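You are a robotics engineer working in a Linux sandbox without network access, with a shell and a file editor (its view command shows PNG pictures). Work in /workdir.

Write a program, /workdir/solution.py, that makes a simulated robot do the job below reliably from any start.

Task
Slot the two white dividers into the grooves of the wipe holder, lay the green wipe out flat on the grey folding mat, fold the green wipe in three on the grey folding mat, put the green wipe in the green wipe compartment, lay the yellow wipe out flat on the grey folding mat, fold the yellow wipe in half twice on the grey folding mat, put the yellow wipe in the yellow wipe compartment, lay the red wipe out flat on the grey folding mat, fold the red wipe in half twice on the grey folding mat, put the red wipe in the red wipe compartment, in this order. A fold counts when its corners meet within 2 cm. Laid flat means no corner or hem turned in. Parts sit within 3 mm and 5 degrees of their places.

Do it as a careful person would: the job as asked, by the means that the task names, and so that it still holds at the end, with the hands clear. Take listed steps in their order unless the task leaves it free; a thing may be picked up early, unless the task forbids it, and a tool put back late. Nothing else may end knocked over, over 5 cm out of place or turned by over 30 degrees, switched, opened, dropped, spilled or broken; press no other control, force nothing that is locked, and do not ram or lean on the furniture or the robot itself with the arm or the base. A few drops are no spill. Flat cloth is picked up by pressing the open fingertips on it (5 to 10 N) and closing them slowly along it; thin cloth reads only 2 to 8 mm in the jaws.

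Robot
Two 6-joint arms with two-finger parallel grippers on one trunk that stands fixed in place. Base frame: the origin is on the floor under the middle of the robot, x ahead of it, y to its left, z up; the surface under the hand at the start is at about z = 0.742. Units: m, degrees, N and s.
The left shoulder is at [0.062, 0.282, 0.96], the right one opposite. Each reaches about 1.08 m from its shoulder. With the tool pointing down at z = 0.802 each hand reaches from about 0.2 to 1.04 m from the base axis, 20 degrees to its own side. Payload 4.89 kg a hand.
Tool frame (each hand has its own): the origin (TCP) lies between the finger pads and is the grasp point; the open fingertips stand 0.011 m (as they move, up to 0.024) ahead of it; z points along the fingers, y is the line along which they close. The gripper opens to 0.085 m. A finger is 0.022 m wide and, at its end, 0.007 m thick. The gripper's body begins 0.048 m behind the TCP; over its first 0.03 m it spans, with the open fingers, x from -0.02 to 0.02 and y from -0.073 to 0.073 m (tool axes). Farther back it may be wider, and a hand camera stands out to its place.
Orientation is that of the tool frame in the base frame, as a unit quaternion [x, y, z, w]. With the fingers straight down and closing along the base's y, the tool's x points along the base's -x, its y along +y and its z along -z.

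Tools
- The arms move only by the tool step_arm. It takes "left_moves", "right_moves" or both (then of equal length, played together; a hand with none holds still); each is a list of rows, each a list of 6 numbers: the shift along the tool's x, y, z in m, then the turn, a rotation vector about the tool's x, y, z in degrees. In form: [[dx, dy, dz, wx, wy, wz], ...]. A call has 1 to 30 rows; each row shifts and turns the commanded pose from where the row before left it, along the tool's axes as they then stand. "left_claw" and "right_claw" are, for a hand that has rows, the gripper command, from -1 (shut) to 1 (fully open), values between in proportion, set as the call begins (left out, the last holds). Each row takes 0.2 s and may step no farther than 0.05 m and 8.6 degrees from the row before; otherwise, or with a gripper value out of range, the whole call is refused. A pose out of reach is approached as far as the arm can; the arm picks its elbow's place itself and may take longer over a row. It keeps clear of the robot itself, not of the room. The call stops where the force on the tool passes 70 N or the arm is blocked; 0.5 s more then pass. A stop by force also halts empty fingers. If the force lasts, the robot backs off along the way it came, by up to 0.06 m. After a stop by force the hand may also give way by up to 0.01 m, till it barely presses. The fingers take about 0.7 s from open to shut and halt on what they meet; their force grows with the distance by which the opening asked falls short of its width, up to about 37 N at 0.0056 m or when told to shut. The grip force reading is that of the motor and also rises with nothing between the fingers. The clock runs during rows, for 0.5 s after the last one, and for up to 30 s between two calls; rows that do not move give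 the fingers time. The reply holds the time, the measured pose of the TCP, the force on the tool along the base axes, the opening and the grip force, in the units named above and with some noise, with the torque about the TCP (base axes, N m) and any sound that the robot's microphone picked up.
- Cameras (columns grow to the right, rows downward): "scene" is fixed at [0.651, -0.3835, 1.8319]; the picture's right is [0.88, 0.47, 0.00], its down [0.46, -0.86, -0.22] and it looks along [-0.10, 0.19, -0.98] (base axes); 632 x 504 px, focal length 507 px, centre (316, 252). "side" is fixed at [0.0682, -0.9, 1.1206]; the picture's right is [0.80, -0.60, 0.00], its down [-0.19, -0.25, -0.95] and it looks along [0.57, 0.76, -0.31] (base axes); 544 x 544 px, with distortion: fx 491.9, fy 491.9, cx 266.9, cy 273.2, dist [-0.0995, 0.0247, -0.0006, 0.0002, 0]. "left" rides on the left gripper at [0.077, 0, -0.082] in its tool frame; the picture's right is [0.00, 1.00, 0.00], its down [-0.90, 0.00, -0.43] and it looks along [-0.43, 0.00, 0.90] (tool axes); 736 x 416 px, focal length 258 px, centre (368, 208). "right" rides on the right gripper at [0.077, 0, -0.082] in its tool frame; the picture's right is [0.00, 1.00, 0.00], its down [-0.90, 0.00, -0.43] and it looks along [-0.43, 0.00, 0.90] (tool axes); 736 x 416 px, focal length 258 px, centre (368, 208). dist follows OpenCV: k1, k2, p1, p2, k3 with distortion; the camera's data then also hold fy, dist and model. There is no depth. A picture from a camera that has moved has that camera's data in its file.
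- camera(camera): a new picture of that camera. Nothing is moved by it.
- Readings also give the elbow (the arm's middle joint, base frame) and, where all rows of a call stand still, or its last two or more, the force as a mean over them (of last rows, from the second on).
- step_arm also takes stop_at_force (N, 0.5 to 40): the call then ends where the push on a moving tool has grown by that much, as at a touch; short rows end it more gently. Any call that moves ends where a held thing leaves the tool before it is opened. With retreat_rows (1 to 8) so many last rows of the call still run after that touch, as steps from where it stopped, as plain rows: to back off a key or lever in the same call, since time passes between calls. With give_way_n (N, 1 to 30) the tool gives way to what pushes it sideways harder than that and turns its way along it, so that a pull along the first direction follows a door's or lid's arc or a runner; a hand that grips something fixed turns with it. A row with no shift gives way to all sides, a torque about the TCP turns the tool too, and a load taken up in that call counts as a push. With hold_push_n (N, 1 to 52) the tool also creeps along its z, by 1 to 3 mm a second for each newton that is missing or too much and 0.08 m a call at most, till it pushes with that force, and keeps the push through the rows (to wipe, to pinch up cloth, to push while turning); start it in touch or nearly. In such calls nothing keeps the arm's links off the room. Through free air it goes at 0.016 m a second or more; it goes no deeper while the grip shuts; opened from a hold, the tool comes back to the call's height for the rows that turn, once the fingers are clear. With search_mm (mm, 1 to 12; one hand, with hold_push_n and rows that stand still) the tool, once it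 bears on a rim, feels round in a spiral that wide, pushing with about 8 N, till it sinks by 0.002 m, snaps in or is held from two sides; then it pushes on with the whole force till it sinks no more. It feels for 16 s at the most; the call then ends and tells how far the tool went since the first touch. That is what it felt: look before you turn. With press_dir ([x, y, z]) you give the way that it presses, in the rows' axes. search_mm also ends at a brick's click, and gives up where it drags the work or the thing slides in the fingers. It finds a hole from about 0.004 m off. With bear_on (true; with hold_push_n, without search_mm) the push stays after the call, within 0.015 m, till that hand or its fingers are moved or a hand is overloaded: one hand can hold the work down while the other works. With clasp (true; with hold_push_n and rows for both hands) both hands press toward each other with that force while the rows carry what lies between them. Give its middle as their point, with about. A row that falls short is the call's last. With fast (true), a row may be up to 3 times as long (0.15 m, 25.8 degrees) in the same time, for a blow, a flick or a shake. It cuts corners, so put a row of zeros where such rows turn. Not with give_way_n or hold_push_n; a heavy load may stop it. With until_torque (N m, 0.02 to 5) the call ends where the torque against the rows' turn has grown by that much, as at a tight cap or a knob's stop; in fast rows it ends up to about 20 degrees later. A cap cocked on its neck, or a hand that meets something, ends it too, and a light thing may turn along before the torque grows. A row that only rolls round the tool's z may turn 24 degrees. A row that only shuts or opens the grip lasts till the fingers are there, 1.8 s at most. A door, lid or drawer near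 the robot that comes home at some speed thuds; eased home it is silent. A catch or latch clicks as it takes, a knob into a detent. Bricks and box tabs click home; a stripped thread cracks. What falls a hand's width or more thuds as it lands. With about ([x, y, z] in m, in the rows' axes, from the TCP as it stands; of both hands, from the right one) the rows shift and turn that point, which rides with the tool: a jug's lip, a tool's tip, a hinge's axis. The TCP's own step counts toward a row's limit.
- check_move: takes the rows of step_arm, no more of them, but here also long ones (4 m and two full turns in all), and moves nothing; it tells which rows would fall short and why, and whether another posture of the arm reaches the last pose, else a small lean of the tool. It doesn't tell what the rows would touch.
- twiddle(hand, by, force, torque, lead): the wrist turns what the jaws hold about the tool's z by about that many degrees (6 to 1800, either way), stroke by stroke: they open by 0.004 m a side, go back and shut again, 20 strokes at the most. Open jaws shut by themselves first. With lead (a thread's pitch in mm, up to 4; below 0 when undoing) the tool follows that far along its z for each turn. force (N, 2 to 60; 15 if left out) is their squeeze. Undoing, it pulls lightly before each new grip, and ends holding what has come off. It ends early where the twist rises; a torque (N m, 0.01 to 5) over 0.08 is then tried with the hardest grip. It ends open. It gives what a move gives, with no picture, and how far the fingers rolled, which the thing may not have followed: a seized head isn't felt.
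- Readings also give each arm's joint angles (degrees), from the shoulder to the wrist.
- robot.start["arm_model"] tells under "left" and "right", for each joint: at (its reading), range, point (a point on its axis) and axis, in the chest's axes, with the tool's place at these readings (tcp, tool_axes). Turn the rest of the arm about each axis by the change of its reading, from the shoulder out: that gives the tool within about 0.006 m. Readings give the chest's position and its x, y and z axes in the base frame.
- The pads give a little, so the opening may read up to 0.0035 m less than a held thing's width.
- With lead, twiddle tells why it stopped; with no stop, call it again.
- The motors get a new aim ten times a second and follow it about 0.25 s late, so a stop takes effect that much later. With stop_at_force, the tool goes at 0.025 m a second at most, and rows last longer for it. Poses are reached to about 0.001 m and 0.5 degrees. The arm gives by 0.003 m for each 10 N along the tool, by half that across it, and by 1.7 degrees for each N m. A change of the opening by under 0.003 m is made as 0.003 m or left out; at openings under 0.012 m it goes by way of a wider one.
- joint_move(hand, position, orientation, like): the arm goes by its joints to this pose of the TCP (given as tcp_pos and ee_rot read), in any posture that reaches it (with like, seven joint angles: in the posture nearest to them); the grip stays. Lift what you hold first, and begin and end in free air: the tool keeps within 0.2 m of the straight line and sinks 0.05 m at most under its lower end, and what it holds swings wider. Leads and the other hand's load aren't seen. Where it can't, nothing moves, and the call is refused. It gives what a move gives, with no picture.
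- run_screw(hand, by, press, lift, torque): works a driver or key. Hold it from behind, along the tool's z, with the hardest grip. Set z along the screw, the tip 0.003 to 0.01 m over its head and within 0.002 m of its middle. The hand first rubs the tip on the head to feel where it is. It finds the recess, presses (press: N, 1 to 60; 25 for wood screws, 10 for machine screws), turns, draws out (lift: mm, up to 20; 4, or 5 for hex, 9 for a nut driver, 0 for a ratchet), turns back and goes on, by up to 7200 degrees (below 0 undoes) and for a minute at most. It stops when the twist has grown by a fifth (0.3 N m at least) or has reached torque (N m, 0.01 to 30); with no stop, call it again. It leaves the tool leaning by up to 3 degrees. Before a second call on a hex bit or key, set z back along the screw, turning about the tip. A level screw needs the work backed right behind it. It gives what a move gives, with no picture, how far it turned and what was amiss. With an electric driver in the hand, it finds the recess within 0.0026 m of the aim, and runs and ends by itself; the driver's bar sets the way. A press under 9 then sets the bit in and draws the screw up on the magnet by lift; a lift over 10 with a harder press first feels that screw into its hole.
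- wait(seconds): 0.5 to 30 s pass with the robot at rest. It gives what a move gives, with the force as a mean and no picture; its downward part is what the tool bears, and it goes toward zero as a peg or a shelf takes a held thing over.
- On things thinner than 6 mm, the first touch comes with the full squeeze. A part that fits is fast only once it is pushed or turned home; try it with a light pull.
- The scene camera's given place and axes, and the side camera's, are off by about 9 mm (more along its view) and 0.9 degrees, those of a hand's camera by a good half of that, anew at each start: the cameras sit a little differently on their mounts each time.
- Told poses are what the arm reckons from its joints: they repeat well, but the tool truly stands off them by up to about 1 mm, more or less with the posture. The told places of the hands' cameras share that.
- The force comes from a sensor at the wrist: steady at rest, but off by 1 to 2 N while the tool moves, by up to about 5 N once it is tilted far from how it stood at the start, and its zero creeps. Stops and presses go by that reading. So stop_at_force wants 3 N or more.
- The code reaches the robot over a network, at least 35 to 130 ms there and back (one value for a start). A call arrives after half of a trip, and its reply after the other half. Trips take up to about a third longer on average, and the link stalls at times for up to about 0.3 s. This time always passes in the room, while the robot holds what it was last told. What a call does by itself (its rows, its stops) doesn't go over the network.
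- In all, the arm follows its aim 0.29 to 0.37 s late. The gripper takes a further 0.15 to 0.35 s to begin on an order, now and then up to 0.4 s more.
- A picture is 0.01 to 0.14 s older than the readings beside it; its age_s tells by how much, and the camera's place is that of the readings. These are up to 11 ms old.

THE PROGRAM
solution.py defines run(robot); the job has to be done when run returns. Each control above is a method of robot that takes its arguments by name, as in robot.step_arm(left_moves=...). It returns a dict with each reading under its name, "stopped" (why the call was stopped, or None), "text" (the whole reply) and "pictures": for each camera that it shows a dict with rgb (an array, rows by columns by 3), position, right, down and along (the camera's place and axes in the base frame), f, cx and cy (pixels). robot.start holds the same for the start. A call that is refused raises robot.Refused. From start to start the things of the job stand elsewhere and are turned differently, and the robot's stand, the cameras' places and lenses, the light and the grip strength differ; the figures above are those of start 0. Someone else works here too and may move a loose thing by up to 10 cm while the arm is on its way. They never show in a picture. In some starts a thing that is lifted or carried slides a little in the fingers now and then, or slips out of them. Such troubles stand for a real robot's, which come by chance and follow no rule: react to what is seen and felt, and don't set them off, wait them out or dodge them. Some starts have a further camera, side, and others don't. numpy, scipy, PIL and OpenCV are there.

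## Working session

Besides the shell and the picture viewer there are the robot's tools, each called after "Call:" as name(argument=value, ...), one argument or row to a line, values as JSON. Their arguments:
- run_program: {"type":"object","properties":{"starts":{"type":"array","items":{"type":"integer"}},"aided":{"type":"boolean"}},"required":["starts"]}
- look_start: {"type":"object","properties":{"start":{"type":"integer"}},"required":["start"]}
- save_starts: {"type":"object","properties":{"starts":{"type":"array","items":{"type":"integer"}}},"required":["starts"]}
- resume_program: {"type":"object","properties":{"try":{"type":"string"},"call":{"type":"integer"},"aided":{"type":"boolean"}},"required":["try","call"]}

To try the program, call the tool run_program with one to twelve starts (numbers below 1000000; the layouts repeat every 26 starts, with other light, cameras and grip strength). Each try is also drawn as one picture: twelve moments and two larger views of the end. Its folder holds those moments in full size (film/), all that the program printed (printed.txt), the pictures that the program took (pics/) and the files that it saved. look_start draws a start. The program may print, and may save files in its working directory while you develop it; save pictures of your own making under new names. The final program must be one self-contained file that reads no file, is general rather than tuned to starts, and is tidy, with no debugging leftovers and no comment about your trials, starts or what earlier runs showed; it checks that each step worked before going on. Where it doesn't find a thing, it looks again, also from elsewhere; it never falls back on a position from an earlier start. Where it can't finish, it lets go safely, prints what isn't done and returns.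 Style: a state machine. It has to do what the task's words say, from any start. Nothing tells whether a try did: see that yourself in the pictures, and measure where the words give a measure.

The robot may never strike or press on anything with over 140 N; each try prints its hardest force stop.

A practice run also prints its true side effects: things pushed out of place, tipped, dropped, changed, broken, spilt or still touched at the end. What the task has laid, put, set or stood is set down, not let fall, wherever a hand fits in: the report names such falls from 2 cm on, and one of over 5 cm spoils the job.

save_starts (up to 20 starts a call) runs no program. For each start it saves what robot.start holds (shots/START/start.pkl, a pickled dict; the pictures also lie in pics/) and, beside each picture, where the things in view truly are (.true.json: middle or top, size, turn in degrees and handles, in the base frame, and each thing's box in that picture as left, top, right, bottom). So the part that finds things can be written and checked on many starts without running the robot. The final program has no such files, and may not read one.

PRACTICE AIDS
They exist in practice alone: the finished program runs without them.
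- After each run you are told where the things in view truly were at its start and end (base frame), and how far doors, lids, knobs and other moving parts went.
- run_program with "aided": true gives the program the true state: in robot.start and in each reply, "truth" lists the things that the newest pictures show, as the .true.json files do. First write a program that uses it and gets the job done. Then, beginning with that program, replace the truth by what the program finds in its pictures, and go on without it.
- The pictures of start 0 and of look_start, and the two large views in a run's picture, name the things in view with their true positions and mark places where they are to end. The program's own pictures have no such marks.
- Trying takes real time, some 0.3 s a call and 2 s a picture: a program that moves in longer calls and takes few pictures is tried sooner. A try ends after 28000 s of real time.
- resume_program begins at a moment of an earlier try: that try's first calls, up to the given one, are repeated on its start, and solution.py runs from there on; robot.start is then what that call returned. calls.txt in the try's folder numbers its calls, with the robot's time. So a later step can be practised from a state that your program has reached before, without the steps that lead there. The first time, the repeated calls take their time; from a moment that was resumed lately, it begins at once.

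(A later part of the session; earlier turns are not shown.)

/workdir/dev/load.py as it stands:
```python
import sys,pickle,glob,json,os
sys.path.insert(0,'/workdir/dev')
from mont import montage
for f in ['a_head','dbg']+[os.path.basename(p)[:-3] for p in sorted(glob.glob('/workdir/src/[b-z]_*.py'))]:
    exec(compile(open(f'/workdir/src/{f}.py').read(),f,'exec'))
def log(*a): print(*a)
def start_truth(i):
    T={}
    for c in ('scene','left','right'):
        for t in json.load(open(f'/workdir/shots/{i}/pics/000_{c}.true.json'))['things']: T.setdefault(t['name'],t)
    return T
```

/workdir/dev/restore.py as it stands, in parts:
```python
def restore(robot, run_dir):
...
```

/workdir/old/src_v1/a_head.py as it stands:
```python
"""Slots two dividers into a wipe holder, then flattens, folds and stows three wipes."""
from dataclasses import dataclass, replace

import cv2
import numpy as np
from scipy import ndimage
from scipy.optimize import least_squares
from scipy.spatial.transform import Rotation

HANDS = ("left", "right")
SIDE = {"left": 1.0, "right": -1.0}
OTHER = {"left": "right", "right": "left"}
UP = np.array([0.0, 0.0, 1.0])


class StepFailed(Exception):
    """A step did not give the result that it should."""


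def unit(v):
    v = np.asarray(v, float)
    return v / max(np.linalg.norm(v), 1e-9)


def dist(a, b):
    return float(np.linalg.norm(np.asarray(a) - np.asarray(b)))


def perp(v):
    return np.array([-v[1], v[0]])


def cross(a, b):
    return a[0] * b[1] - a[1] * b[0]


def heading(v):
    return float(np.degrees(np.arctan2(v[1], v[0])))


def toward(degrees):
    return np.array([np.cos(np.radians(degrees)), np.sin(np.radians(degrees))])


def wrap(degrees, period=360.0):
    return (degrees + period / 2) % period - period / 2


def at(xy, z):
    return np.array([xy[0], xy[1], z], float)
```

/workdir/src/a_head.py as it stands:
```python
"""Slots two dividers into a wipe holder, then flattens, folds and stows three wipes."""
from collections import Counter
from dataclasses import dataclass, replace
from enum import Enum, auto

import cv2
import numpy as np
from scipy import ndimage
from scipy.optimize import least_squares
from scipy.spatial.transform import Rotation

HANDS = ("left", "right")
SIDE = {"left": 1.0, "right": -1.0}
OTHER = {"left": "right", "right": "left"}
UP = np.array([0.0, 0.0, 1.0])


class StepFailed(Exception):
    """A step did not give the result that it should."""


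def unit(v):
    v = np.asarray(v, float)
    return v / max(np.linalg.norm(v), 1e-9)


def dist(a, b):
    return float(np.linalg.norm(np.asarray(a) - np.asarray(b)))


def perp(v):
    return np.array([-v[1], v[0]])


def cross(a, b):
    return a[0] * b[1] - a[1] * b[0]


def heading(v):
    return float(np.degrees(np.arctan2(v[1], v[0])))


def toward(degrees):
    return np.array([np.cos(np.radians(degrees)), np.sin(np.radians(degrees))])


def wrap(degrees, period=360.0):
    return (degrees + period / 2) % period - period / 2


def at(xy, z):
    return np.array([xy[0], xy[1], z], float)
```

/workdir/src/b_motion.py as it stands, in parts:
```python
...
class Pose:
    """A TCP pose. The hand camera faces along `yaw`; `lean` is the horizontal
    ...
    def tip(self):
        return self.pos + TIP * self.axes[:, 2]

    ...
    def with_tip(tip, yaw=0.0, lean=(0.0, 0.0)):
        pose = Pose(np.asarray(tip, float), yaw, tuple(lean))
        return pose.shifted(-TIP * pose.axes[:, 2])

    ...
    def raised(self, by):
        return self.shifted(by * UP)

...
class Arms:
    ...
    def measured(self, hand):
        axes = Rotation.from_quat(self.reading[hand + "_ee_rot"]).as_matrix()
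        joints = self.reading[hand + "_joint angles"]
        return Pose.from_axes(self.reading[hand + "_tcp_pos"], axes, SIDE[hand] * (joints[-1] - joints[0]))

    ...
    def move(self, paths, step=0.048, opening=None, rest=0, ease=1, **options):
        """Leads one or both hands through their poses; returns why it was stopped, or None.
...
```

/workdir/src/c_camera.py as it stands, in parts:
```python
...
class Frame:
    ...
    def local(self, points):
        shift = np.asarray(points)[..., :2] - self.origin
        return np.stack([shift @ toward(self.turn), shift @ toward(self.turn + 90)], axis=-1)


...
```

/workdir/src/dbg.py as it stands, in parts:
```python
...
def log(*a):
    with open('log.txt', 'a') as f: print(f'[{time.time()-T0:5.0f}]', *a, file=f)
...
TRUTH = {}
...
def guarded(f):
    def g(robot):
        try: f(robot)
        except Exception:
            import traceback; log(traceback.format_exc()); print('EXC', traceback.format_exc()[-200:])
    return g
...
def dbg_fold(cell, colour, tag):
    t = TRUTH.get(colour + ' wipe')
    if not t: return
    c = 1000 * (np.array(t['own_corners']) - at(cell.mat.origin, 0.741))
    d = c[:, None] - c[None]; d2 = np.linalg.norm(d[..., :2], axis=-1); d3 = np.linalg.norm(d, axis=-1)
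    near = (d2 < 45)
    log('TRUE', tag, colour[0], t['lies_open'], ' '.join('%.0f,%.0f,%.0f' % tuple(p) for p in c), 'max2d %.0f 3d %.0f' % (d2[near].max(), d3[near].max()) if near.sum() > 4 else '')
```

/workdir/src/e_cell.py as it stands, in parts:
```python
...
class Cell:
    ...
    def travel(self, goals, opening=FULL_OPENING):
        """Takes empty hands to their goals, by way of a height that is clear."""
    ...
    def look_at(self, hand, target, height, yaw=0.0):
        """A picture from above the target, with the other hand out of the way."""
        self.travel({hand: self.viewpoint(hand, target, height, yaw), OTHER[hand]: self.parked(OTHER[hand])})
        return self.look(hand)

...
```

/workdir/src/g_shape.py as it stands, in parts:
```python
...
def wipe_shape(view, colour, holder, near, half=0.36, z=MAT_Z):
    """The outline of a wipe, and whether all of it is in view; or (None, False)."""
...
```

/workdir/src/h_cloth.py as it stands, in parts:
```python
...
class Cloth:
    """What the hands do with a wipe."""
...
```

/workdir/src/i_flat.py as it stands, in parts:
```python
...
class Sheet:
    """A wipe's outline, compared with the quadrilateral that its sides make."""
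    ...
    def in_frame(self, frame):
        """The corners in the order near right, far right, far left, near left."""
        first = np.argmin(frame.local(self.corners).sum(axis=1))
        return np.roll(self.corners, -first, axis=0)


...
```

```bash
cd /workdir && cat src/i_flat.py src/k_job.py; cat dev/full.py dev/restore.py dev/common.py
```

```text
# ---------------------------------------------------------------- laying a wipe out flat

KEEP_OUT_MIDDLE, KEEP_OUT_HALF = (0.035, 0.0), (0.215, 0.176)       # the holder with the dividers' rack


class Sheet:
    """A wipe's outline, compared with the quadrilateral that its sides make."""

    def __init__(self, shape):
        self.shape, self.corners = shape, shape.frame_corners()
        following = np.roll(self.corners, -1, axis=0)
        self.sides = np.linalg.norm(following - self.corners, axis=1)
        self.middle = self.corners.mean(axis=0)
        self.missing = np.array([-shape.depth(c) for c in self.corners])
        self.dents = np.array([max(-shape.depth(a + t * (b - a)) for t in np.linspace(0.15, 0.85, 15))
                               for a, b in zip(self.corners, following)])
        diagonals = np.linalg.norm(self.corners[:2] - self.corners[2:], axis=1)
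        self.skew = abs(diagonals[0] - diagonals[1])

    def is_open(self):
        return self.sides.min() > 0.85 * WIPE_SIDE and np.ptp(self.sides) < 0.025 and self.dents.max() < 0.015

    def is_flat(self):
        return (self.is_open() and np.ptp(self.sides) < 0.014 and self.skew < 0.02
                and self.dents.max() < 0.007 and self.missing.max() < 0.010)

    def is_square_to(self, frame):
        return abs(wrap(heading(self.corners[1] - self.corners[0]) - frame.turn, 90)) < 12

    def size_in(self, frame):
        """The lengths of the right and the left side, and those of the near and the far side."""
        near_right, far_right, far_left, near_left = self.in_frame(frame)
        return np.array([(dist(near_right, far_right), dist(near_left, far_left)),
                         (dist(near_right, near_left), dist(far_right, far_left))])

    def in_frame(self, frame):
        """The corners in the order near right, far right, far left, near left."""
        first = np.argmin(frame.local(self.corners).sum(axis=1))
        return np.roll(self.corners, -first, axis=0)


def squareness(corner):
    """From 0 to 1: how much a corner of the outline looks like one of the wipe's own."""
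    angle = np.exp(-0.5 * ((corner.angle - 90) / 9) ** 2)
    sharp = np.exp(-0.5 * (max(0.0, corner.blunt - 0.004) / 0.005) ** 2)
    return float(angle * sharp * np.interp(min(corner.lengths), (0.0, 0.05), (0.3, 1.0)))


@dataclass(frozen=True)
class Hold:
    """A place on the outline where a hand may pinch; `along` is the way of the edge there."""
    point: np.ndarray
    inward: np.ndarray
    along: np.ndarray


def edge_hold(shape, index):
    return Hold(shape.points[index], shape.inward(index), perp(shape.inward(index)))


def corner_hold(corner, side, distance=None):
    along = corner.edges[side]
    return Hold(corner.point + (P['hold'] if distance is None else distance) * along, perp(along) * (1, -1)[side], along)


def pair_grips(first, second, mat):
    """Shares two holds out to the hands, so that spreading turns the wipe over where it can."""
    options = []
    for left, right in ((first, second), (second, first)):
        line = wrap(heading(left.point - right.point) - mat.turn - 90)
        turned_over = sum(np.sign(cross(hold.inward, left.point - right.point)) for hold in (left, right))
        options.append((abs(line) - 12 * turned_over, left, right, line))
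    _, left, right, line = min(options, key=lambda option: option[0])
    lean, grips = spreading_lean(dist(left.point, right.point)), {}
    for h, hold in (("left", left), ("right", right)):
        facing = mat.turn + line - 90 * SIDE[h]
        grips[h] = Grip(hold.point, hold.inward, facing + wrap(heading(hold.along) - facing, 180), lean=lean)
    return grips


def spreading_choices(shape, mat):
    """Pairs of holds by which the wipe may be spread, each with a score."""
    corners = [c for c in shape.corners() if squareness(c) > 0.15]
    for k, a in enumerate(corners):
        for b in corners[:k]:
            way, apart = unit(b.point - a.point), dist(a.point, b.point)
            if apart < WIPE_SIDE + 0.025:
                sides = [int(np.argmax([edge @ w for edge in c.edges])) for c, w in ((a, way), (b, -way))]
                facing = min(a.edges[sides[0]] @ way, -b.edges[sides[1]] @ way)
                score = squareness(a) * squareness(b) * np.interp(facing, (-0.3, 0.9), (0.4, 1.0))
                yield score * (1.0 if sides[0] != sides[1] else 0.7), corner_hold(a, sides[0]), corner_hold(b, sides[1])
        for side, length in enumerate(a.lengths):
            length = min(length, WIPE_SIDE)
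            yield (0.45 * squareness(a) * length / WIPE_SIDE, corner_hold(a, side),
                   corner_hold(a, side, length - 0.025))
        for index in range(0, len(shape.points), 15):
            hold = edge_hold(shape, index)
            way, apart = unit(hold.point - a.point), dist(hold.point, a.point)
            side = int(np.argmax([edge @ way for edge in a.edges]))
            if apart < WIPE_SIDE and abs(hold.along @ way) > 0.5 and shape.depth(hold.point + BITE * hold.inward) > 0.008:
                yield 0.1 * squareness(a) * apart / WIPE_SIDE, corner_hold(a, side), hold


def hanging_choices(shape):
    """Holds by which one hand may take up the wipe: score, hold and the layers to reckon with."""
    for corner in shape.corners():
        if corner.angle > 60 and corner.blunt < 0.012:
            for side, length in enumerate(corner.lengths):
                yield (0.4 + squareness(corner)) * np.interp(length, (0.0, 0.1), (0.7, 1.0)), corner_hold(corner, side, 0.03), 2
    for index in range(0, len(shape.points), 20):
        hold = edge_hold(shape, index)
        outlying = dist(hold.point, shape.middle) / WIPE_SIDE
        if shape.depth(hold.point + BITE * hold.inward) > 0.008:
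            yield 0.4 * outlying, hold, 2
        for depth in (0.04, 0.07):
            middle = hold.point + depth * hold.inward
            if shape.depth(middle) > 0.025:
                for way in (hold.inward, hold.along):
                    yield 0.1 * outlying / (1 + 20 * depth), Hold(middle - BITE / 2 * way, way, perp(way)), 0


class Flattener:
    """Lays a crumpled wipe out on the mat, by hanging it from one hand or spreading it between two."""

    def __init__(self, cell, cloth, colour):
        self.cell, self.cloth, self.colour = cell, cloth, colour
        self.chance = np.random.default_rng(0)
        self.missed = []        # where pinches failed since the wipe was last lifted
        self.areas = []         # of the outlines from which it was spread

    def is_stuck(self, shape):
        """Spreading does not open a wipe whose layers come up together."""
        return len(self.areas) >= 3 and max(*self.areas[-2:], shape.area) < 1.1 * self.areas[-3]

    def placed(self, hand, grip):
        """The grip, set on the ground under it; None where the hand does not fit or reach."""
        holder, middle = self.cell.holder, grip.edge + 0.4 * BITE * grip.inward
        across = Frame(middle, heading(grip.inward))
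        hand_corners = holder.local(across.place(rectangle((0.0, 0.0), (0.052, 0.024))))
        if self.cell.mat.local(across.place(rectangle((0.0, 0.0), (0.027, 0.011))))[:, 0].min() < -MAT_HALF[0] - 0.018:
            return None
        if (np.abs(hand_corners - KEEP_OUT_MIDDLE) - KEEP_OUT_HALF).max(axis=1).min() > 0.0:
            return self.cloth.fitted(hand, grip)
        for colour, half in COMPARTMENT_HALF.items():
            if np.all(np.abs(hand_corners - LABELS[colour]) < half):
                return self.cloth.fitted(hand, replace(grip, ground=FLOOR_Z))
        return None

    def best(self, choices):
        """The best choice of grips that the hands can make; chance keeps it from going round in circles."""
        def worth(choice):
            score, grips = choice
            misses = sum(dist(grip.edge, place) < 0.025 for grip in grips.values() for place in self.missed)
            return score * self.chance.uniform(0.85, 1.15) * 0.4 ** misses

        for score, grips in sorted(choices, key=worth, reverse=True):
            grips = {h: self.placed(h, grip) for h, grip in grips.items()}
            if all(grips.values()):
                log('CHOICE', round(score, 2), [(h[0], self.cell.mat.local(g.edge).round(3), round(g.yaw), g.layers) for h, g in grips.items()])  #DBG
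                return grips
        return None

    def take(self, grips, shape):
        self.missed += [grip.edge for grip in grips.values()]
        self.cloth.pinch(grips, self.colour, shape)
        self.missed = []

    def spreading_grips(self, shape):
        choices = []
        for score, first, second in spreading_choices(shape, self.cell.mat):
            if dist(first.point, second.point) > 0.11:
                grips = pair_grips(first, second, self.cell.mat)
                line = grips["left"].edge - grips["right"].edge
                turned_over = sum(np.sign(cross(grip.inward, line)) for grip in grips.values())
                choices.append((score * (0.8 + 0.1 * turned_over), grips))
        return self.best(choices)

    def spread(self, shape, grips):
        self.take(grips, shape)
        self.areas.append(shape.area)
        self.cloth.spread()

    def draw_out(self, shape):
        choices, top_layer_only = [], self.is_stuck(shape)
        for score, hold, layers in hanging_choices(shape):
            for hand in HANDS:
                azimuth = heading(hold.point - self.cell.arms.shoulder[hand][:2])
                grip = Grip(hold.point, hold.inward, azimuth + wrap(heading(hold.along) - azimuth, 180), layers)
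                weight = 1.0 if SIDE[hand] * (self.cell.mat.local(hold.point)[1] + 0.1) > 0 else 0.3
                choices.append((score * weight * (0.01 if top_layer_only and layers else 1.0), {hand: grip}))
        grips = self.best(choices)
        if grips is None:
            raise StepFailed("no hand can get at the wipe")
        self.take(grips, shape)
        self.areas = []
        self.cloth.draw_out(*grips)

    def stroke_corners(self, sheet):
        for corner, missing in zip(sheet.corners, sheet.missing):
            if missing > 0.007:
                way = unit(corner - sheet.middle)
                hand = "left" if self.cell.mat.local(corner)[1] > 0 else "right"
                self.cloth.stroke(hand, corner - (2 * missing + 0.035) * way, corner + 0.008 * way)


# ---------------------------------------------------------------- the job

class State(Enum):
    SURVEY = auto()
    CHECK_SLOT = auto()
    TAKE_DIVIDER = auto()
    SLOT_DIVIDER = auto()
    INSPECT_WIPE = auto()
    DRAW_OUT = auto()
    SPREAD = auto()
    STROKE = auto()
    FOLD = auto()
    STOW = auto()
    CHECK_STOWED = auto()
    DONE = auto()
    GIVE_UP = auto()


# How often a state may be entered for one divider or wipe, and where to go on when it fails.
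LIMITS = {State.SURVEY: (3, State.SURVEY),
          State.CHECK_SLOT: (10, State.CHECK_SLOT),
          State.TAKE_DIVIDER: (6, State.CHECK_SLOT),
          State.SLOT_DIVIDER: (6, State.CHECK_SLOT),
          State.INSPECT_WIPE: (P['looks'], State.INSPECT_WIPE),
          State.DRAW_OUT: (15, State.INSPECT_WIPE),
          State.SPREAD: (25, State.INSPECT_WIPE),
          State.STROKE: (12, State.INSPECT_WIPE),
          State.FOLD: (14, State.INSPECT_WIPE),
          State.STOW: (8, State.INSPECT_WIPE),
          State.CHECK_STOWED: (8, State.CHECK_STOWED)}


class Job:
    """The state machine. Each state's method does one step and returns the next state."""

    def __init__(self, robot):
        self.cell = Cell(robot)
        self.cloth, self.dividers = Cloth(self.cell), Dividers(self.cell)
        self.slots, self.colours = list(range(len(SLOTS))), list(FOLDS)
        self.visits = Counter()
        self.previous = None
        self.flattener = self.folder = self.sheet = self.grips = None
        self.folds = 0

    def run(self, state=State.SURVEY):
        while state in LIMITS:
            limit, on_failure = LIMITS[state]
            self.visits[state] += 1
            if self.visits[state] > limit:
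                break
            log('STATE', state.name, self.colours[:1], round(self.cell.arms.reading['t']))  #DBG
            try:
                following = getattr(self, state.name.lower())()
            except (StepFailed, self.cell.robot.Refused) as failure:
                print(f"{state.name.lower().replace('_', ' ')}: {failure}")
                log('FAILED', failure)  #DBG
                self.free_hands()
                following = on_failure
            self.previous, state = state, following
        self.finish()

    def free_hands(self):
        try:
            if self.slots:
                self.dividers.let_go()
            else:
                self.cloth.let_go()
        except (StepFailed, self.cell.robot.Refused) as failure:
            print(f"letting go: {failure}")

    def finish(self):
        self.free_hands()
        try:
            self.cell.travel({h: self.cell.parked(h) for h in HANDS})
        except (StepFailed, self.cell.robot.Refused) as failure:
            print(f"parking: {failure}")
        left_over = [f"divider {k + 1}" for k in self.slots] + [f"the {colour} wipe" for colour in self.colours]
        print("Not done: " + ", ".join(left_over) if left_over else "Done.")
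        log('END', left_over, round(self.cell.arms.reading['t']))  #DBG

    def next_thing(self):
        self.visits.clear()
        if self.slots:
            return State.TAKE_DIVIDER
        if not self.colours:
            return State.DONE
        self.flattener = Flattener(self.cell, self.cloth, self.colours[0])
        self.folder = Folder(self.cell, self.cloth, self.colours[0])
        self.folds = 0
        return State.INSPECT_WIPE

    def survey(self):
        self.cell.survey()
        return self.next_thing()

    def take_divider(self):
        self.dividers.pick(self.dividers.locate())
        return State.SLOT_DIVIDER

    def slot_divider(self):
        self.dividers.insert(self.slots[0])
        return State.CHECK_SLOT

    def check_slot(self):
        if not self.dividers.is_seated(self.slots[0]):
            return State.TAKE_DIVIDER
        self.slots.pop(0)
        return self.next_thing()

    def find_wipe(self):
        """The wipe's outline: over the mat first, then all over the table, and from close by."""
        cell, colour = self.cell, self.colours[0]
        for hand, place in (("left", (0.0, 0.0)), ("left", (0.1, 0.3)), ("right", (0.05, -0.35)), ("left", (0.3, 0.0))):
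            view = cell.look_at(hand, cell.mat.place(place), 0.45)
            shape, whole = wipe_shape(view, colour, cell.holder, cell.mat.origin)
            if whole and dist(shape.middle, cell.mat.origin) < 0.15:
                return shape
            shape, _ = wipe_shape(view, colour, cell.holder, cell.mat.place((0.15, 0.0)), 0.6)
            if shape:
                hand = "left" if cell.mat.local(shape.middle)[1] > -0.1 else "right"
                view = cell.look_at(hand, shape.middle, 0.36, heading(shape.middle - cell.arms.shoulder[hand][:2]))
                shape, _ = wipe_shape(view, colour, cell.holder, shape.middle, 0.3)
                if shape:
                    return shape
        raise StepFailed(f"the {colour} wipe was not found")

    def inspect_wipe(self):
        mat, shape = self.cell.mat, self.find_wipe()
        dbg_fold(self.cell, self.colours[0], f'look{self.folds}')  #DBG
        sheet = self.sheet = Sheet(shape)
        on_mat = np.all(np.abs(mat.local(shape.points)) < np.add(MAT_HALF, 0.004))
        while self.folds and not self.folder.has_size(sheet, self.folds, mat):
            self.folds = self.folds - 1 if self.previous is State.FOLD else 0
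        if self.folds:
            return State.FOLD if self.folds == 1 else State.STOW
        log('SHEET', (1000 * sheet.sides).round(), 'miss', (1000 * sheet.missing).round(), 'dent', (1000 * sheet.dents).round(), round(1000 * sheet.skew), on_mat)  #DBG
        if sheet.is_flat() and on_mat and sheet.is_square_to(mat):
            return State.FOLD
        if sheet.is_open() and on_mat and 0.010 <= sheet.missing.max() < 0.035 and self.previous is not State.STROKE:
            return State.STROKE
        if dist(shape.middle, mat.origin) > 0.2 or self.flattener.is_stuck(shape):
            return State.DRAW_OUT
        self.grips = self.flattener.spreading_grips(shape)
        return State.SPREAD if self.grips else State.DRAW_OUT

    def draw_out(self):
        self.flattener.draw_out(self.sheet.shape)
        return State.INSPECT_WIPE

    def spread(self):
        self.flattener.spread(self.sheet.shape, self.grips)
        return State.INSPECT_WIPE

    def stroke(self):
        self.flattener.stroke_corners(self.sheet)
        return State.INSPECT_WIPE

    def fold(self):
        self.folds += 1
        self.folder.fold(self.sheet, self.folds - 1)
        return State.INSPECT_WIPE

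    def stow(self):
        self.folder.stow(self.sheet)
        return State.CHECK_STOWED

    def check_stowed(self):
        if not self.folder.is_stowed() and P['redo']:
            self.folds = 0
            return State.INSPECT_WIPE
        self.colours.pop(0)
        return self.next_thing()


def run(robot):
    Job(robot).run()
P['redo'] = False; P['looks'] = 16; LIMITS[State.INSPECT_WIPE] = (16, State.INSPECT_WIPE)
run = guarded(run)


def restore(robot, run_dir):
    import glob
    k = int(run_dir.split('start')[1]) % 26
    if 'arm_model' not in robot.start:
        s0 = pickle.load(open(f'/workdir/shots/{k}/start.pkl', 'rb'))
        robot.start['arm_model'] = s0['arm_model']
        robot.start.setdefault('chest position', s0['chest position'])
    cell = Cell(robot)
    for f in sorted(glob.glob(f'/workdir/runs/{run_dir}/look*.pkl')):
        d = pickle.load(open(f, 'rb'))
        if d['mat'] is None: continue
        cell.errors[d['name']], cell.gains[d['name']] = d['error'], d['gains']
        cell.mat, cell.holder = Frame(*d['mat']), Frame(*d['holder'])
    return cell

P = dict(open=0.05, gap=3.5, short=0.004, arc=0.75, hold=0.018, inset=0.03, colour='green')
def observe(cell, colour, tag, hand='left'):
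    cell.travel({hand: cell.viewpoint(hand, cell.mat.origin, 0.45), OTHER[hand]: cell.parked(OTHER[hand])})
    v = cell.look(hand); dbg_wipe(cell, colour, tag)
    return wipe_shape(v, colour, cell.holder, cell.mat.origin)[0]
def sideshot(cell, hand, target, yaw, crop=(40, 300, 128, 608)):
    """oblique picture"""
    pose = Pose(at(np.asarray(target) - 0.17 * toward(yaw), MAT_Z + 0.05), yaw, 55 * toward(yaw))
    pose = Pose(at(np.asarray(target) - 0.15 * toward(yaw), MAT_Z + 0.07), yaw, 50 * toward(yaw))
    cell.travel({hand: pose, OTHER[hand]: cell.parked(OTHER[hand])})
    snap(cell.robot, hand, (slice(20, 250), slice(208, 528)))
def contact(arms, hand, inward, tag):
    F = arms.force(hand); T = np.array(arms.reading[hand + '_torque']); n = at(inward, 0); ax = np.cross(n, UP)
    # torque about ax = s*Fz + 0.024*Fs
    s = (T @ ax - 0.024 * (F @ n)) / max(F[2], 0.5)
    m = arms.measured(hand); w = arms.opening(hand); tip = m.pos + (TIP + tip_shortfall(w) * -1) * m.axes[:, 2]
    tilt = np.radians(np.array(m.lean) @ inward)
    log('CONTACT', tag, f'w {1000*w:.1f} F {F[2]:.1f} Fs {F@n:.1f} s {1000*s:.0f} tilt {np.degrees(tilt):.1f} outer z {1000*(tip[2]-MAT_Z-(w/2+0.007)*np.sin(tilt)):.1f} inner z {1000*(tip[2]-MAT_Z+w/2*np.sin(tilt)):.1f}')
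def xpose(anchor, inward, yaw, w, drop, w_tilt=None):
    tilt = np.arcsin(drop / ((w if w_tilt is None else w_tilt) + FINGER))
    inner = at(anchor, MAT_Z + (w + FINGER) * np.sin(tilt))
    tip = inner - w / 2 * at(inward * np.cos(tilt), np.sin(tilt))
    p = Pose.with_tip(tip, yaw, np.degrees(tilt) * inward)
    return p.shifted(tip_shortfall(w) * p.axes[:, 2])
def xpinch(cell, hand, edge, inward, yaw, drop, widths, push=7.0, bite=BITE):
    arms = cell.arms; anchor = edge + bite * inward; w = bite + EDGE_GAP
    pose = xpose(anchor, inward, yaw, w, drop)
    cell.travel({hand: pose.raised(0.045), OTHER[hand]: cell.parked(OTHER[hand])}, opening=w)
    arms.move({hand: pose.raised(0.003)}, step=0.022)
    arms.grip([hand], None, rest=3, hold_push_n=push); contact(arms, hand, inward, 'down')
    for w in widths:
        new = xpose(anchor, inward, yaw, max(w, 0.006), drop)
        goal = replace(new, pos=new.pos + (arms.aim[hand].pos[2] - pose.pos[2]) * UP); pose = new
        arms.move({hand: goal}, opening=w, rest=1, hold_push_n=push); contact(arms, hand, inward, 'step')
    arms.grip([hand], 0.0)
```

```bash
cd /workdir && cat dev/folds.py && python3 dev/folds.py 020 yr 9 3 22 14 | cut -c1-170; nproc
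```

```text
"""fold / stow lines: python3 dev/folds.py RUN colourletter starts..."""
import sys,re
run,c=sys.argv[1:3]
for k in sys.argv[3:]:
    print('==',k); col=None; st=None; last=None
    for l in open(f'runs/{run}_start{k}/log.txt'):
        l=re.sub(r'^\[ *\d+\] +','',l.rstrip())
        m=re.search(r"STATE (\w+) \['(.)",l)
        if m:
            st,col=m.groups()
            if col in c and st=='FOLD' and last and 'look0' in last: print(last); last=None
            continue
        if col is None or col not in c: continue
        l=re.sub(r'\.0\b|\.(?=[ \]])','',l); l=re.sub(r' +',' ',l).replace("'",'').replace(', ',',').replace('[ ','[').replace('TRUE ','')
        if l.startswith('look0'): last=l
        elif re.match(r'(look[12] |STOWED|SIZE|BEYOND|FAILED)',l) or (st in('STOW','FOLD') and re.match('PINCH|lean' if st=='FOLD' else 'PINCH|pinched',l)):
            print(' '+l, end='\n' if not re.match('PINCH|lean|BEYOND',l) else '')
== 9
look0 y 0.98 -138,149,11 -145,-123,1 129,-126,5 128,138,12
 PINCH [(l,1,1,0.0068),(r,1,1,0.0032)] lean 45 look1 y 0.52 -141,149,10 -148,-123,1 -143,-121,10 -139,141,7 max2d 8 3d 10
 SIZE 1 [[3,2],[6,7]] miss [4 4 4 5] dent [0 1 1 1]
 PINCH [(l,2,0,0.0064)] lean 45 look2 y 0.26 -141,151,7 -133,163,24 -135,171,14 -140,144,6 max2d 27 3d 29
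 SIZE 2 [[8,1],[8,6]] miss [3 3 1 4] dent [0 0 1 0]
 PINCH [(r,4,0,0.008)] pinched y 0.24 -141,153,5 -134,164,19 -135,175,11 -140,147,5 max2d 28 3d 29
 STOWED y 0.26 -136,-245,9 -121,-223,21 -123,-210,15 -128,-239,4 max2d 37 3d 38
 BEYOND -3 [-8 -3] SIZE 2 [[3,3],[4,2]] miss [6 1 1 8] dent [5 1 0 7]
== 3
look0 y 0.99 131,-127,7 131,149,14 -138,154,1 -143,-121,1
 PINCH [(l,1,0,0.0064),(r,1,0,0.002)] lean 45 look1 y 0.5 -144,-117,6 -131,152,12 -134,156,1 -145,-119,1 max2d 5 3d 12
 SIZE 1 [[4,-7],[-0,6]] miss [3 6 4 4] dent [1 2 1 1]
 PINCH [(l,2,0,0.0067)] lean 45 look2 y 0.25 -133,168,18 -140,152,3 -134,156,1 -127,159,24 max2d 17 3d 26
 SIZE 2 [[1,8],[1,7]] miss [1 3 3 7] dent [0 0 3 1]
 PINCH [(r,4,0,0.0048)] pinched y 0.23 -132,172,15 -141,155,3 -134,156,1 -128,156,19 max2d 19 3d 23
 FAILED the pinch did not catch all layers
 look2 y 0.24 -132,172,16 -141,155,3 -134,156,1 -129,156,20 max2d 19 3d 23
 SIZE 2 [[-1,11],[-10,-5]] miss [2 4 7 10] dent [11 2 3 2]
 PINCH [(r,4,0,0.0064)] pinched y 0.22 -130,175,10 -141,155,2 -134,156,1 -127,157,19 max2d 23 3d 24
 STOWED y 0.26 -109,-210,18 -117,-216,7 -118,-220,4 -104,-226,22 max2d 17 3d 24
 BEYOND 2 [6 -1] SIZE 2 [[-7,13],[2,-5]] miss [2 1 3 9] dent [3 1 2 0]
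look0 r 0.99 125,-124,13 -147,-119,1 -140,156,9 129,152,13
 PINCH [(l,1,0,0.0045),(r,1,0,0.0039)] lean 45 look1 r 0.52 -127,-119,3 -147,-119,1 -140,156,8 -125,155,3 max2d 20 3d 20
 SIZE 1 [[3,8],[1,8]] miss [1 3 4 3] dent [1 2 1 1]
 PINCH [(l,2,0,0.0028)] lean 45 look2 r 0.36 -116,143,22 -176,-19,1 -140,156,8 -118,165,2 max2d 27 3d 31
 SIZE 2 [[29,11],[87,6]] miss [8 4 5 8] dent [2 1 1 5]
 SIZE 1 [[29,11],[-52,-133]] miss [8 4 5 8] dent [2 1 1 5]
look0 r 0.94 139,-121,13 -125,-124,5 -127,142,14 136,152,15
 PINCH [(l,1,0,0.0028),(r,1,0,0.0039)] lean 45 look1 r 0.46 -135,-114,9 -135,-123,1 -129,146,10 -142,145,11 max2d 13 3d 13
 SIZE 1 [[-11,-12],[3,13]] miss [2 3 2 5] dent [1 1 0 1]
 PINCH [(l,2,0,0.0101)] lean 45 look2 r 0.28 -117,150,31 -126,-11,3 -129,146,10 -142,145,9 max2d 25 3d 34
 SIZE 2 [[19,-18],[63,4]] miss [22 2 3 0] dent [3 0 2 7]
 SIZE 1 [[19,-18],[-74,-134]] miss [22 2 3 0] dent [3 0 2 7]
look0 r 0.97 120,151,16 149,-118,1 -123,-133,14 -143,140,4
 PINCH [(l,1,0,0.0045),(r,1,0,0.0025)] lean 45 look1 r 0.49 -143,140,4 -126,-128,22 -126,-134,9 -145,140,1 max2d 6 3d 14
 SIZE 1 [[-5,1],[3,10]] miss [7 7 1 13] dent [5 0 1 3]
 PINCH [(l,2,0,0.0067)] lean 45 look2 r 0.25 -146,141,2 -149,147,9 -139,146,23 -145,140,1 max2d 10 3d 24
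 SIZE 2 [[7,-3],[2,5]] miss [-1 8 3 8] dent [2 1 3 6]
 PINCH [(r,4,0,0.0104)] pinched r 0.24 -149,149,1 -150,154,7 -143,151,21 -145,147,2 max2d 9 3d 21
 STOWED r 0.26 -49,-302,8 -48,-301,10 -114,-403,4 -81,-381,4 max2d 40 3d 40
 BEYOND 71 [2 43] SIZE 2 [[-14,-19],[58,56]] miss [9 24 13 23] dent [9 7 14 6]
== 22
look0 y 0.98 -144,143,2 126,148,12 134,-124,9 -142,-126,1
 PINCH [(l,1,1,0.0023),(r,1,1,0.008)] lean 45 look1 y 0.48 117,151,15 127,148,11 137,-124,6 134,-111,9 max2d 13 3d 14
 SIZE 1 [[-11,-2],[9,-0]] miss [7 1 0 0] dent [1 1 4 1]
 PINCH [(l,2,0,0.0076)] lean 45 look2 y 0.26 122,153,14 129,148,9 121,142,15 111,136,18 max2d 22 3d 23
 SIZE 2 [[3,3],[2,6]] miss [6 2 6 3] dent [2 1 1 1]
 PINCH [(r,4,0,0.0101)] pinched y 0.24 121,153,14 129,148,9 122,135,16 110,136,18 max2d 22 3d 24
 STOWED y 0.24 18,-244,14 17,-250,11 11,-260,23 7,-258,22 max2d 18 3d 20
 BEYOND 7 [2 -21] SIZE 2 [[4,-4],[6,-4]] miss [5 2 3 8] dent [1 6 5 2]
look0 r 0.98 128,149,11 -141,138,14 -133,-133,7 137,-124,13
 PINCH [(l,1,0,0.0021),(r,1,0,0.0023)] lean 45 look1 r 0.51 129,150,7 128,148,15 128,-119,16 138,-124,13 max2d 11 3d 12
 SIZE 1 [[-1,3],[4,5]] miss [4 3 -1 3] dent [1 0 1 1]
 PINCH [(l,2,0,0.0063)] lean 45 look2 r 0.26 131,150,2 130,151,4 122,164,5 125,159,5 max2d 17 3d 17
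 SIZE 2 [[10,-0],[6,-4]] miss [10 4 3 2] dent [1 1 1 6]
 PINCH [(r,4,0,0.0092)] pinched r 0.23 131,150,1 129,155,2 123,166,4 127,158,3 max2d 18 3d 18
 STOWED r 0.36 25,-402,13 -139,-288,4 -30,-270,12 -11,-375,4
 BEYOND 100 [1 65] SIZE 2 [[-41,41],[87,101]] miss [2 9 42 20] dent [3 22 16 11]
== 14
look0 y 0.95 145,-115,7 -130,-118,4 -117,160,7 144,142,1
 PINCH [(l,1,1,0.0035),(r,1,1,0.0076)] lean 45 look1 y 0.47 -121,-105,26 -132,-118,3 -118,160,4 -131,141,8 max2d 23 3d 29
 SIZE 1 [[-5,-7],[5,12]] miss [1 4 1 4] dent [1 1 1 1]
 PINCH [(l,2,0,0.0049)] lean 45 look2 y 0.25 -133,160,6 -119,163,14 -118,161,1 -131,147,6 max2d 20 3d 22
 SIZE 2 [[8,4],[8,5]] miss [4 8 4 6] dent [1 1 1 3]
 PINCH [(r,4,0,0.0081)] pinched y 0.24 -130,164,6 -120,160,13 -118,161,1 -129,153,6 max2d 14 3d 14
 STOWED y 0.26 -115,-209,7 -111,-219,19 -117,-232,4 -118,-227,10 max2d 23 3d 23
 BEYOND -6 [3 -1] SIZE 2 [[3,-3],[2,5]] miss [2 4 -4 6] dent [2 1 1 2]
 FAILED the pinch did not catch the wipe
look0 r 0.98 -125,-151,17 -160,119,3 117,146,1 134,-118,13
 PINCH [(l,1,1,0.0032),(r,1,1,0.0032)] lean 45 look1 r 0.51 -130,-152,15 -160,119,3 -144,120,17 -134,-143,11 max2d 16 3d 21
 SIZE 1 [[1,2],[5,6]] miss [4 3 2 4] dent [1 1 1 1]
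 PINCH [(l,2,0,0.0059)] lean 45 look2 r 0.26 -154,130,15 -160,119,3 -158,120,8 -154,134,9 max2d 16 3d 17
 SIZE 2 [[6,1],[4,4]] miss [5 3 2 -0] dent [1 0 1 3]
 PINCH [(r,4,0,0.0084)] pinched r 0.24 -160,128,15 -161,127,3 -159,128,7 -154,141,12 max2d 16 3d 18
 STOWED r 0.3 -136,-406,4 -114,-378,4 -57,-309,13 -39,-307,25 max2d 36 3d 36
 BEYOND 68 [2 39] SIZE 2 [[9,-6],[73,65]] miss [34 19 16 28] dent [12 2 15 19]
2
```

```bash
cd /workdir && cat dev/pick.py && N=3 python3 dev/pick.py 020 'look2 y|STOWED y' 0.11 4 1.6 9 3 22 14; ls runs/020_start9 | head -30; ls runs/020_start9/pics | wc -l
```

```text
"""top views of the looks that precede TRUE lines matching a pattern: python3 dev/pick.py RUN 'look2 g' half cols scale starts..."""
import sys,re,glob
sys.path.insert(0,'/workdir/dev')
from load import *
run,pat,half,cols,scale=sys.argv[1],sys.argv[2],float(sys.argv[3]),int(sys.argv[4]),float(sys.argv[5])
ims=[]; nmax=int(os.environ.get('N',99))
for k in sys.argv[6:]:
    n=0
    for l in open(f'runs/{run}_start{k}/log.txt'):
        m=re.search(r' look (\d+) (\w+)',l)
        if m: f=f'runs/{run}_start{k}/look{int(m.group(1)):03d}_{m.group(2)}.pkl'
        m=re.search(r'TRUE ('+pat+')',l)
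        if m and n<nmax:
            n+=1
            d=pickle.load(open(f,'rb')); p=d['pic']; p['rgb']=p['rgb'].astype(np.float32)*d['gains'].astype(np.float32); v=View(d['name'],p,d['error'])
            c={'g':'green','y':'yellow','r':'red'}[re.search(r'TRUE \S+ (.)',l).group(1)]; t=d['truth'][c+' wipe']
            top=TopView(v,np.array(t['centre'][:2]),half,cell=0.001/scale)
            im=np.clip(top.rgb*float(os.environ.get('G',1.3)),0,255).astype(np.uint8)[...,::-1].copy()
            if not os.environ.get('NOMARK'):
                for q in t['own_corners']:
                    u=top.to_pixels(v.on_plane(v.project(np.array(q)),MAT_Z)); cv2.circle(im,(int(u[0]),int(u[1])),2,(255,0,255),-1)
            im=np.ascontiguousarray(np.rot90(im.transpose(1,0,2),2))
            cv2.putText(im,f'{k} {m.group(1)} #{f[-13:-9].strip("k_")}',(3,12),0,0.4,(255,255,255),1); ims.append(im)
while len(ims)%cols: ims.append(np.zeros_like(ims[0]))
cv2.imwrite('tmp/v.png',np.vstack([np.hstack(ims[i:i+cols]) for i in range(0,len(ims),cols)]))
calls.txt
film
film.png
log.txt
look001_scene.pkl
look002_left.pkl
look003_right.pkl
look004_left.pkl
look005_right.pkl
look006_left.pkl
look007_right.pkl
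look008_right.pkl
look009_right.pkl
look010_right.pkl
look011_right.pkl
look012_right.pkl
look013_right.pkl
look014_right.pkl
look015_right.pkl
look016_left.pkl
look017_left.pkl
look018_left.pkl
look019_left.pkl
look020_left.pkl
look021_left.pkl
look022_left.pkl
look023_left.pkl
look024_left.pkl
look025_left.pkl
look026_left.pkl
160
```

View /workdir/tmp/v.png

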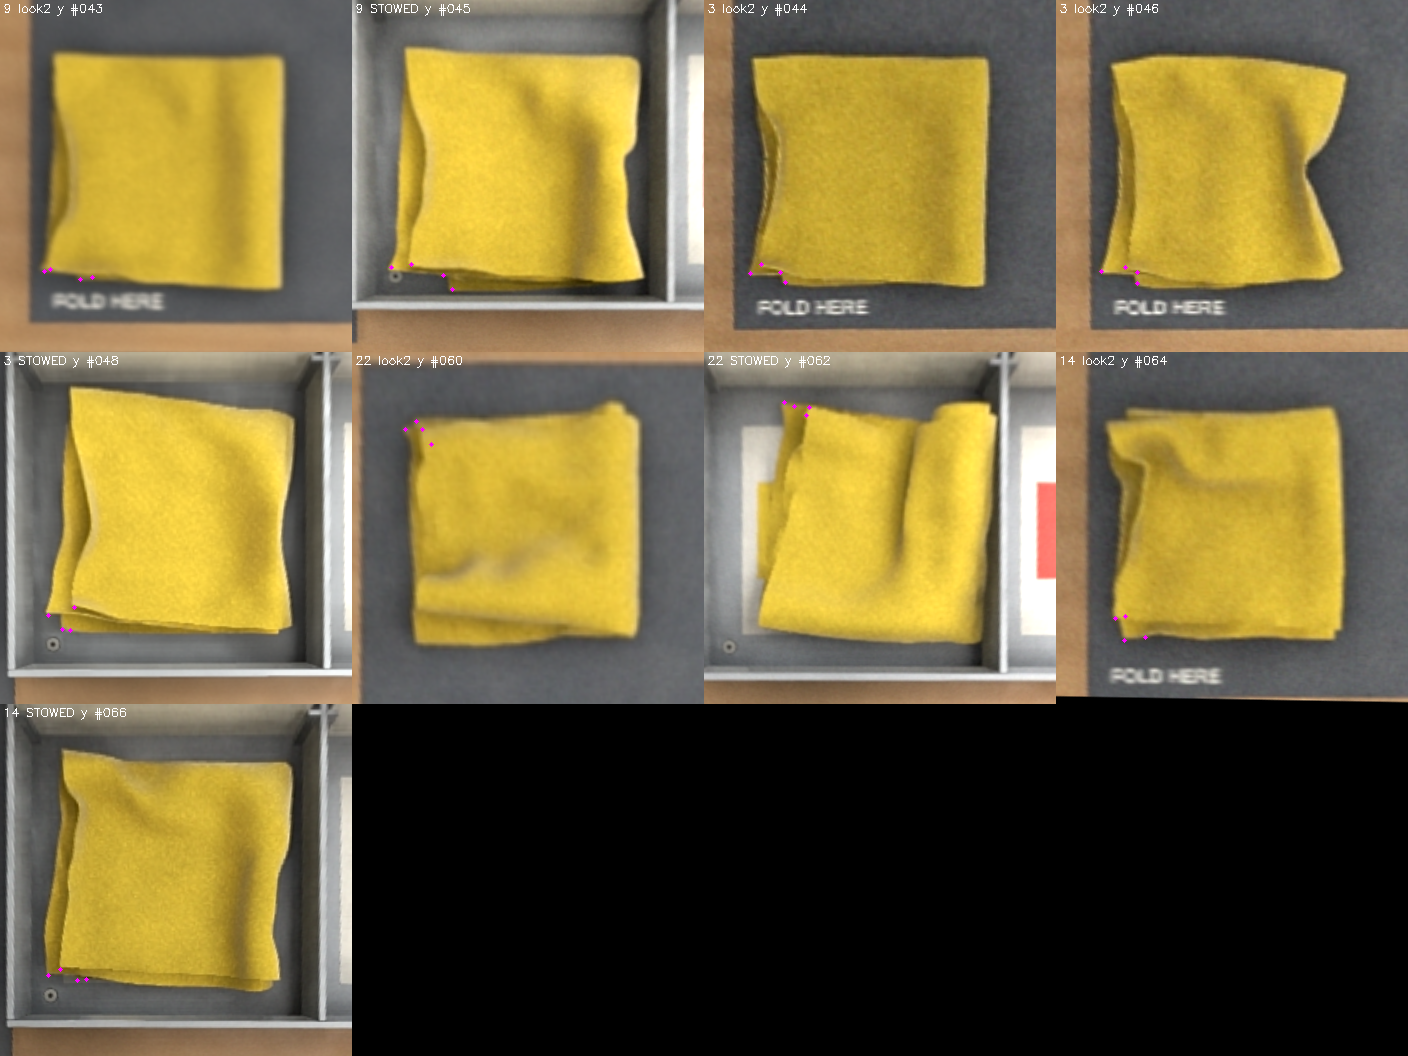

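```bash
cd /workdir && cat build.sh && cat > dev/xv.py <<'EOF'


def variant():
    """atomic counter"""
    for k in range(100):
        try:
            os.mkdir(f'/workdir/tmp/var/{k}'); return k
        except FileExistsError: pass
def corners(cell, colour, tag):
    t = TRUTH.get(colour + ' wipe'); dbg_fold(cell, colour, tag + ' top %.0f' % (1000 * (t['top_z'] - MAT_Z)))
def see(cell, colour, tag, height=0.45, hand='left'):
    v = cell.look_at(hand, cell.mat.origin, height); corners(cell, colour, tag)
    s = Sheet(wipe_shape(v, colour, cell.holder, cell.mat.origin)[0])
    log('OUT', (1000 * cell.mat.local(s.in_frame(cell.mat))).round().astype(int).tolist())
    return s
EOF
cat > dev/e11.py <<'EOF'

def run(robot):
    v = variant(); log('VARIANT', v, time.strftime('%X'))
    cell = restore(robot, '012_start0'); arms = cell.arms; cloth = Cloth(cell); colour = 'green'
    s = see(cell, colour, 'before')
    nr, fr, fl, nl = s.in_frame(cell.mat)
    c = np.array(TRUTH['green wipe']['own_corners'])[:, :2]
    hems_far = cell.mat.local(c)[:, 0].mean() > cell.mat.local(s.middle)[0]
    a, b = (nr, nl) if hems_far else (fr, fl)
    inward = perp(unit(b - a)); inward *= np.sign(inward @ (s.middle - a))
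    if v == 0:
        yaw = cell.mat.turn
        for share in (0.5, 0.2, 0.8):
            p = Pose.with_tip(at(a + share * (b - a) + 0.004 * inward, MAT_Z + 0.002), yaw)
            if share == 0.5: cell.travel({'left': p.raised(0.04)}, opening=0.04)
            else: arms.move({'left': p.raised(0.04)})
            arms.move({'left': p.raised(-0.004)}, stop_at_force=10); log('h', arms.measured('left').tip[2] - MAT_Z)
            arms.move({'left': p.raised(0.04)}); corners(cell, colour, 'pressed')
    else:
        yaw = cell.mat.turn
        for end in (0.0, 1.0):
            p = Pose.with_tip(at(a + 0.5 * (b - a) + 0.006 * inward, MAT_Z + 0.0035), yaw)
            q = Pose.with_tip(at(a + end * (b - a) + 0.006 * inward, MAT_Z + 0.0035), yaw)
            if end == 0: cell.travel({'left': p.raised(0.04)}, opening=0.0)
            arms.move({'left': [p.raised(0.04), p, q, q.raised(0.04)]}, step=0.02); corners(cell, colour, 'slid')
    see(cell, colour, 'after')
    log('END', time.strftime('%X'))
run = guarded(run)
EOF
rm -rf tmp/var; mkdir -p tmp/var; ./build.sh src/[c-j]_*.py dev/restore.py dev/xv.py dev/e11.py
```

```text
#!/bin/bash
# usage: build.sh files...
cat src/a_head.py src/dbg.py src/b_motion.py "$@" > solution.py && python3 -m py_compile solution.py
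```

Call:
resume_program(
  try="012_start0",
  call=81,
  aided=true,
)

```text
start 0: the program ran to its end; ended at 152 s after 14 calls; force stops 0; side effects: none; picture: runs/021_start0/film.png
truly, at the start (base frame, m): white divider middle [0.751, -0.365, 0.78], turned -90.0 degrees; white divider middle [0.795, -0.365, 0.78], turned -90.0 degrees; green wipe middle [0.797, 0.071, 0.754], its own corners [[0.825, 0.111, 0.741], [0.758, 0.168, 0.753], [0.774, -0.025, 0.741], [0.88, 0.017, 0.743]], 29% lying open; grey folding mat top [0.538, -0.005, 0.741], turned -90.0 degrees; green wipe compartment top [0.644, -0.373, 0.744], turned -90.0 degrees; yellow wipe middle [0.503, 0.321, 0.756], its own corners [[0.481, 0.269, 0.741], [0.549, 0.222, 0.754], [0.501, 0.393, 0.744], [0.45, 0.409, 0.741]], 35% lying open; yellow wipe compartment top [0.482, -0.287, 0.744], turned -90.0 degrees; red wipe middle [0.726, 0.407, 0.757], its own corners [[0.687, 0.435, 0.741], [0.633, 0.367, 0.76], [0.809, 0.396, 0.741], [0.765, 0.482, 0.743]], 26% lying open; red wipe compartment top [0.482, -0.459, 0.744], turned -90.0 degrees
truly, at the end (base frame, m): white divider middle [0.751, -0.365, 0.78], turned -90.0 degrees; white divider middle [0.795, -0.365, 0.78], turned -90.0 degrees; green wipe middle [0.607, 0.005, 0.745], its own corners [[0.673, -0.13, 0.754], [0.667, -0.121, 0.751], [0.667, 0.142, 0.756], [0.674, 0.138, 0.745]], 48% lying open; grey folding mat top [0.538, -0.005, 0.741], turned -90.0 degrees; green wipe compartment top [0.644, -0.373, 0.744], turned -90.0 degrees; yellow wipe middle [0.503, 0.321, 0.756], its own corners [[0.481, 0.269, 0.741], [0.549, 0.222, 0.754], [0.501, 0.393, 0.744], [0.45, 0.409, 0.741]], 35%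 lying open; yellow wipe compartment top [0.482, -0.287, 0.744], turned -90.0 degrees; red wipe middle [0.726, 0.407, 0.757], its own corners [[0.687, 0.435, 0.741], [0.633, 0.367, 0.76], [0.809, 0.396, 0.741], [0.765, 0.482, 0.743]], 26% lying open; red wipe compartment top [0.482, -0.459, 0.744], turned -90.0 degrees
```

Call:
resume_program(
  try="012_start0",
  call=81,
  aided=true,
)

```text
start 0: the program ran to its end; ended at 147 s after 8 calls; force stops 0; side effects: none; picture: runs/022_start0/film.png
truly, at the start (base frame, m): white divider middle [0.751, -0.365, 0.78], turned -90.0 degrees; white divider middle [0.795, -0.365, 0.78], turned -90.0 degrees; green wipe middle [0.797, 0.071, 0.754], its own corners [[0.825, 0.111, 0.741], [0.758, 0.168, 0.753], [0.774, -0.025, 0.741], [0.88, 0.017, 0.743]], 29% lying open; grey folding mat top [0.538, -0.005, 0.741], turned -90.0 degrees; green wipe compartment top [0.644, -0.373, 0.744], turned -90.0 degrees; yellow wipe middle [0.503, 0.321, 0.756], its own corners [[0.481, 0.269, 0.741], [0.549, 0.222, 0.754], [0.501, 0.393, 0.744], [0.45, 0.409, 0.741]], 35% lying open; yellow wipe compartment top [0.482, -0.287, 0.744], turned -90.0 degrees; red wipe middle [0.726, 0.407, 0.757], its own corners [[0.687, 0.435, 0.741], [0.633, 0.367, 0.76], [0.809, 0.396, 0.741], [0.765, 0.482, 0.743]], 26% lying open; red wipe compartment top [0.482, -0.459, 0.744], turned -90.0 degrees
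truly, at the end (base frame, m): white divider middle [0.751, -0.365, 0.78], turned -90.0 degrees; white divider middle [0.795, -0.365, 0.78], turned -90.0 degrees; green wipe middle [0.583, -0.027, 0.749], its own corners [[0.681, -0.119, 0.752], [0.675, -0.112, 0.751], [0.585, 0.138, 0.748], [0.588, 0.084, 0.742]], 44% lying open; grey folding mat top [0.538, -0.005, 0.741], turned -90.0 degrees; green wipe compartment top [0.644, -0.373, 0.744], turned -90.0 degrees; yellow wipe middle [0.503, 0.321, 0.756], its own corners [[0.481, 0.269, 0.741], [0.549, 0.222, 0.754], [0.501, 0.393, 0.744], [0.45, 0.409, 0.741]], 35% lying open; yellow wipe compartment top [0.482, -0.287, 0.744], turned -90.0 degrees; red wipe middle [0.726, 0.407, 0.757], its own corners [[0.687, 0.435, 0.741], [0.633, 0.367, 0.76], [0.809, 0.396, 0.741], [0.765, 0.482, 0.743]], 26% lying open; red wipe compartment top [0.482, -0.459, 0.744], turned -90.0 degrees
```

```bash
cd /workdir; for d in $(ls -d runs/* | tail -2); do echo $d; grep -E 'VARIANT|TRUE|OUT|END| h |Error|Trace' $d/log.txt | cut -c1-160; done
```

```text
runs/021_start0
[    0] VARIANT 0 16:47:07
[    3] TRUE before top 18 g 0.48 136,-125,13 130,-117,10 130,147,15 137,143,4 max2d 10 3d 14
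[    3] OUT [[1, -131], [137, -130], [137, 150], [-3, 151]]
[   16] h 0.001600383995391974
[   20] TRUE pressed top 18 g 0.48 136,-125,13 130,-117,10 130,147,15 137,143,4 max2d 10 3d 14
[   30] h 0.0016002399966400516
[   33] TRUE pressed top 18 g 0.48 136,-125,13 130,-116,10 130,147,15 137,143,4 max2d 11 3d 14
[   41] h 0.0017000479999040863
[   44] TRUE pressed top 18 g 0.48 136,-125,13 130,-116,10 130,147,15 137,143,4 max2d 11 3d 14
[   48] TRUE after top 18 g 0.48 136,-125,13 130,-116,10 130,147,15 137,143,4 max2d 11 3d 14
[   48] OUT [[0, -131], [137, -131], [137, 150], [-4, 151]]
[   48] END 16:47:54
runs/022_start0
[    0] VARIANT 1 16:48:24
[    2] TRUE before top 18 g 0.48 136,-125,13 130,-117,10 130,147,15 137,143,4 max2d 10 3d 14
[    3] OUT [[1, -131], [137, -130], [137, 150], [-3, 151]]
[   20] TRUE slid top 43 g 0.4 143,-121,12 133,-117,9 46,71,11 47,86,10 max2d 15 3d 15
[   37] TRUE slid top 32 g 0.44 144,-114,11 138,-107,10 48,143,7 51,89,1 max2d 9 3d 9
[   41] TRUE after top 32 g 0.44 144,-114,11 138,-107,10 48,143,7 51,89,1 max2d 9 3d 9
[   41] OUT [[20, -160], [150, -118], [49, 154], [-44, 89]]
[   41] END 16:49:05
```

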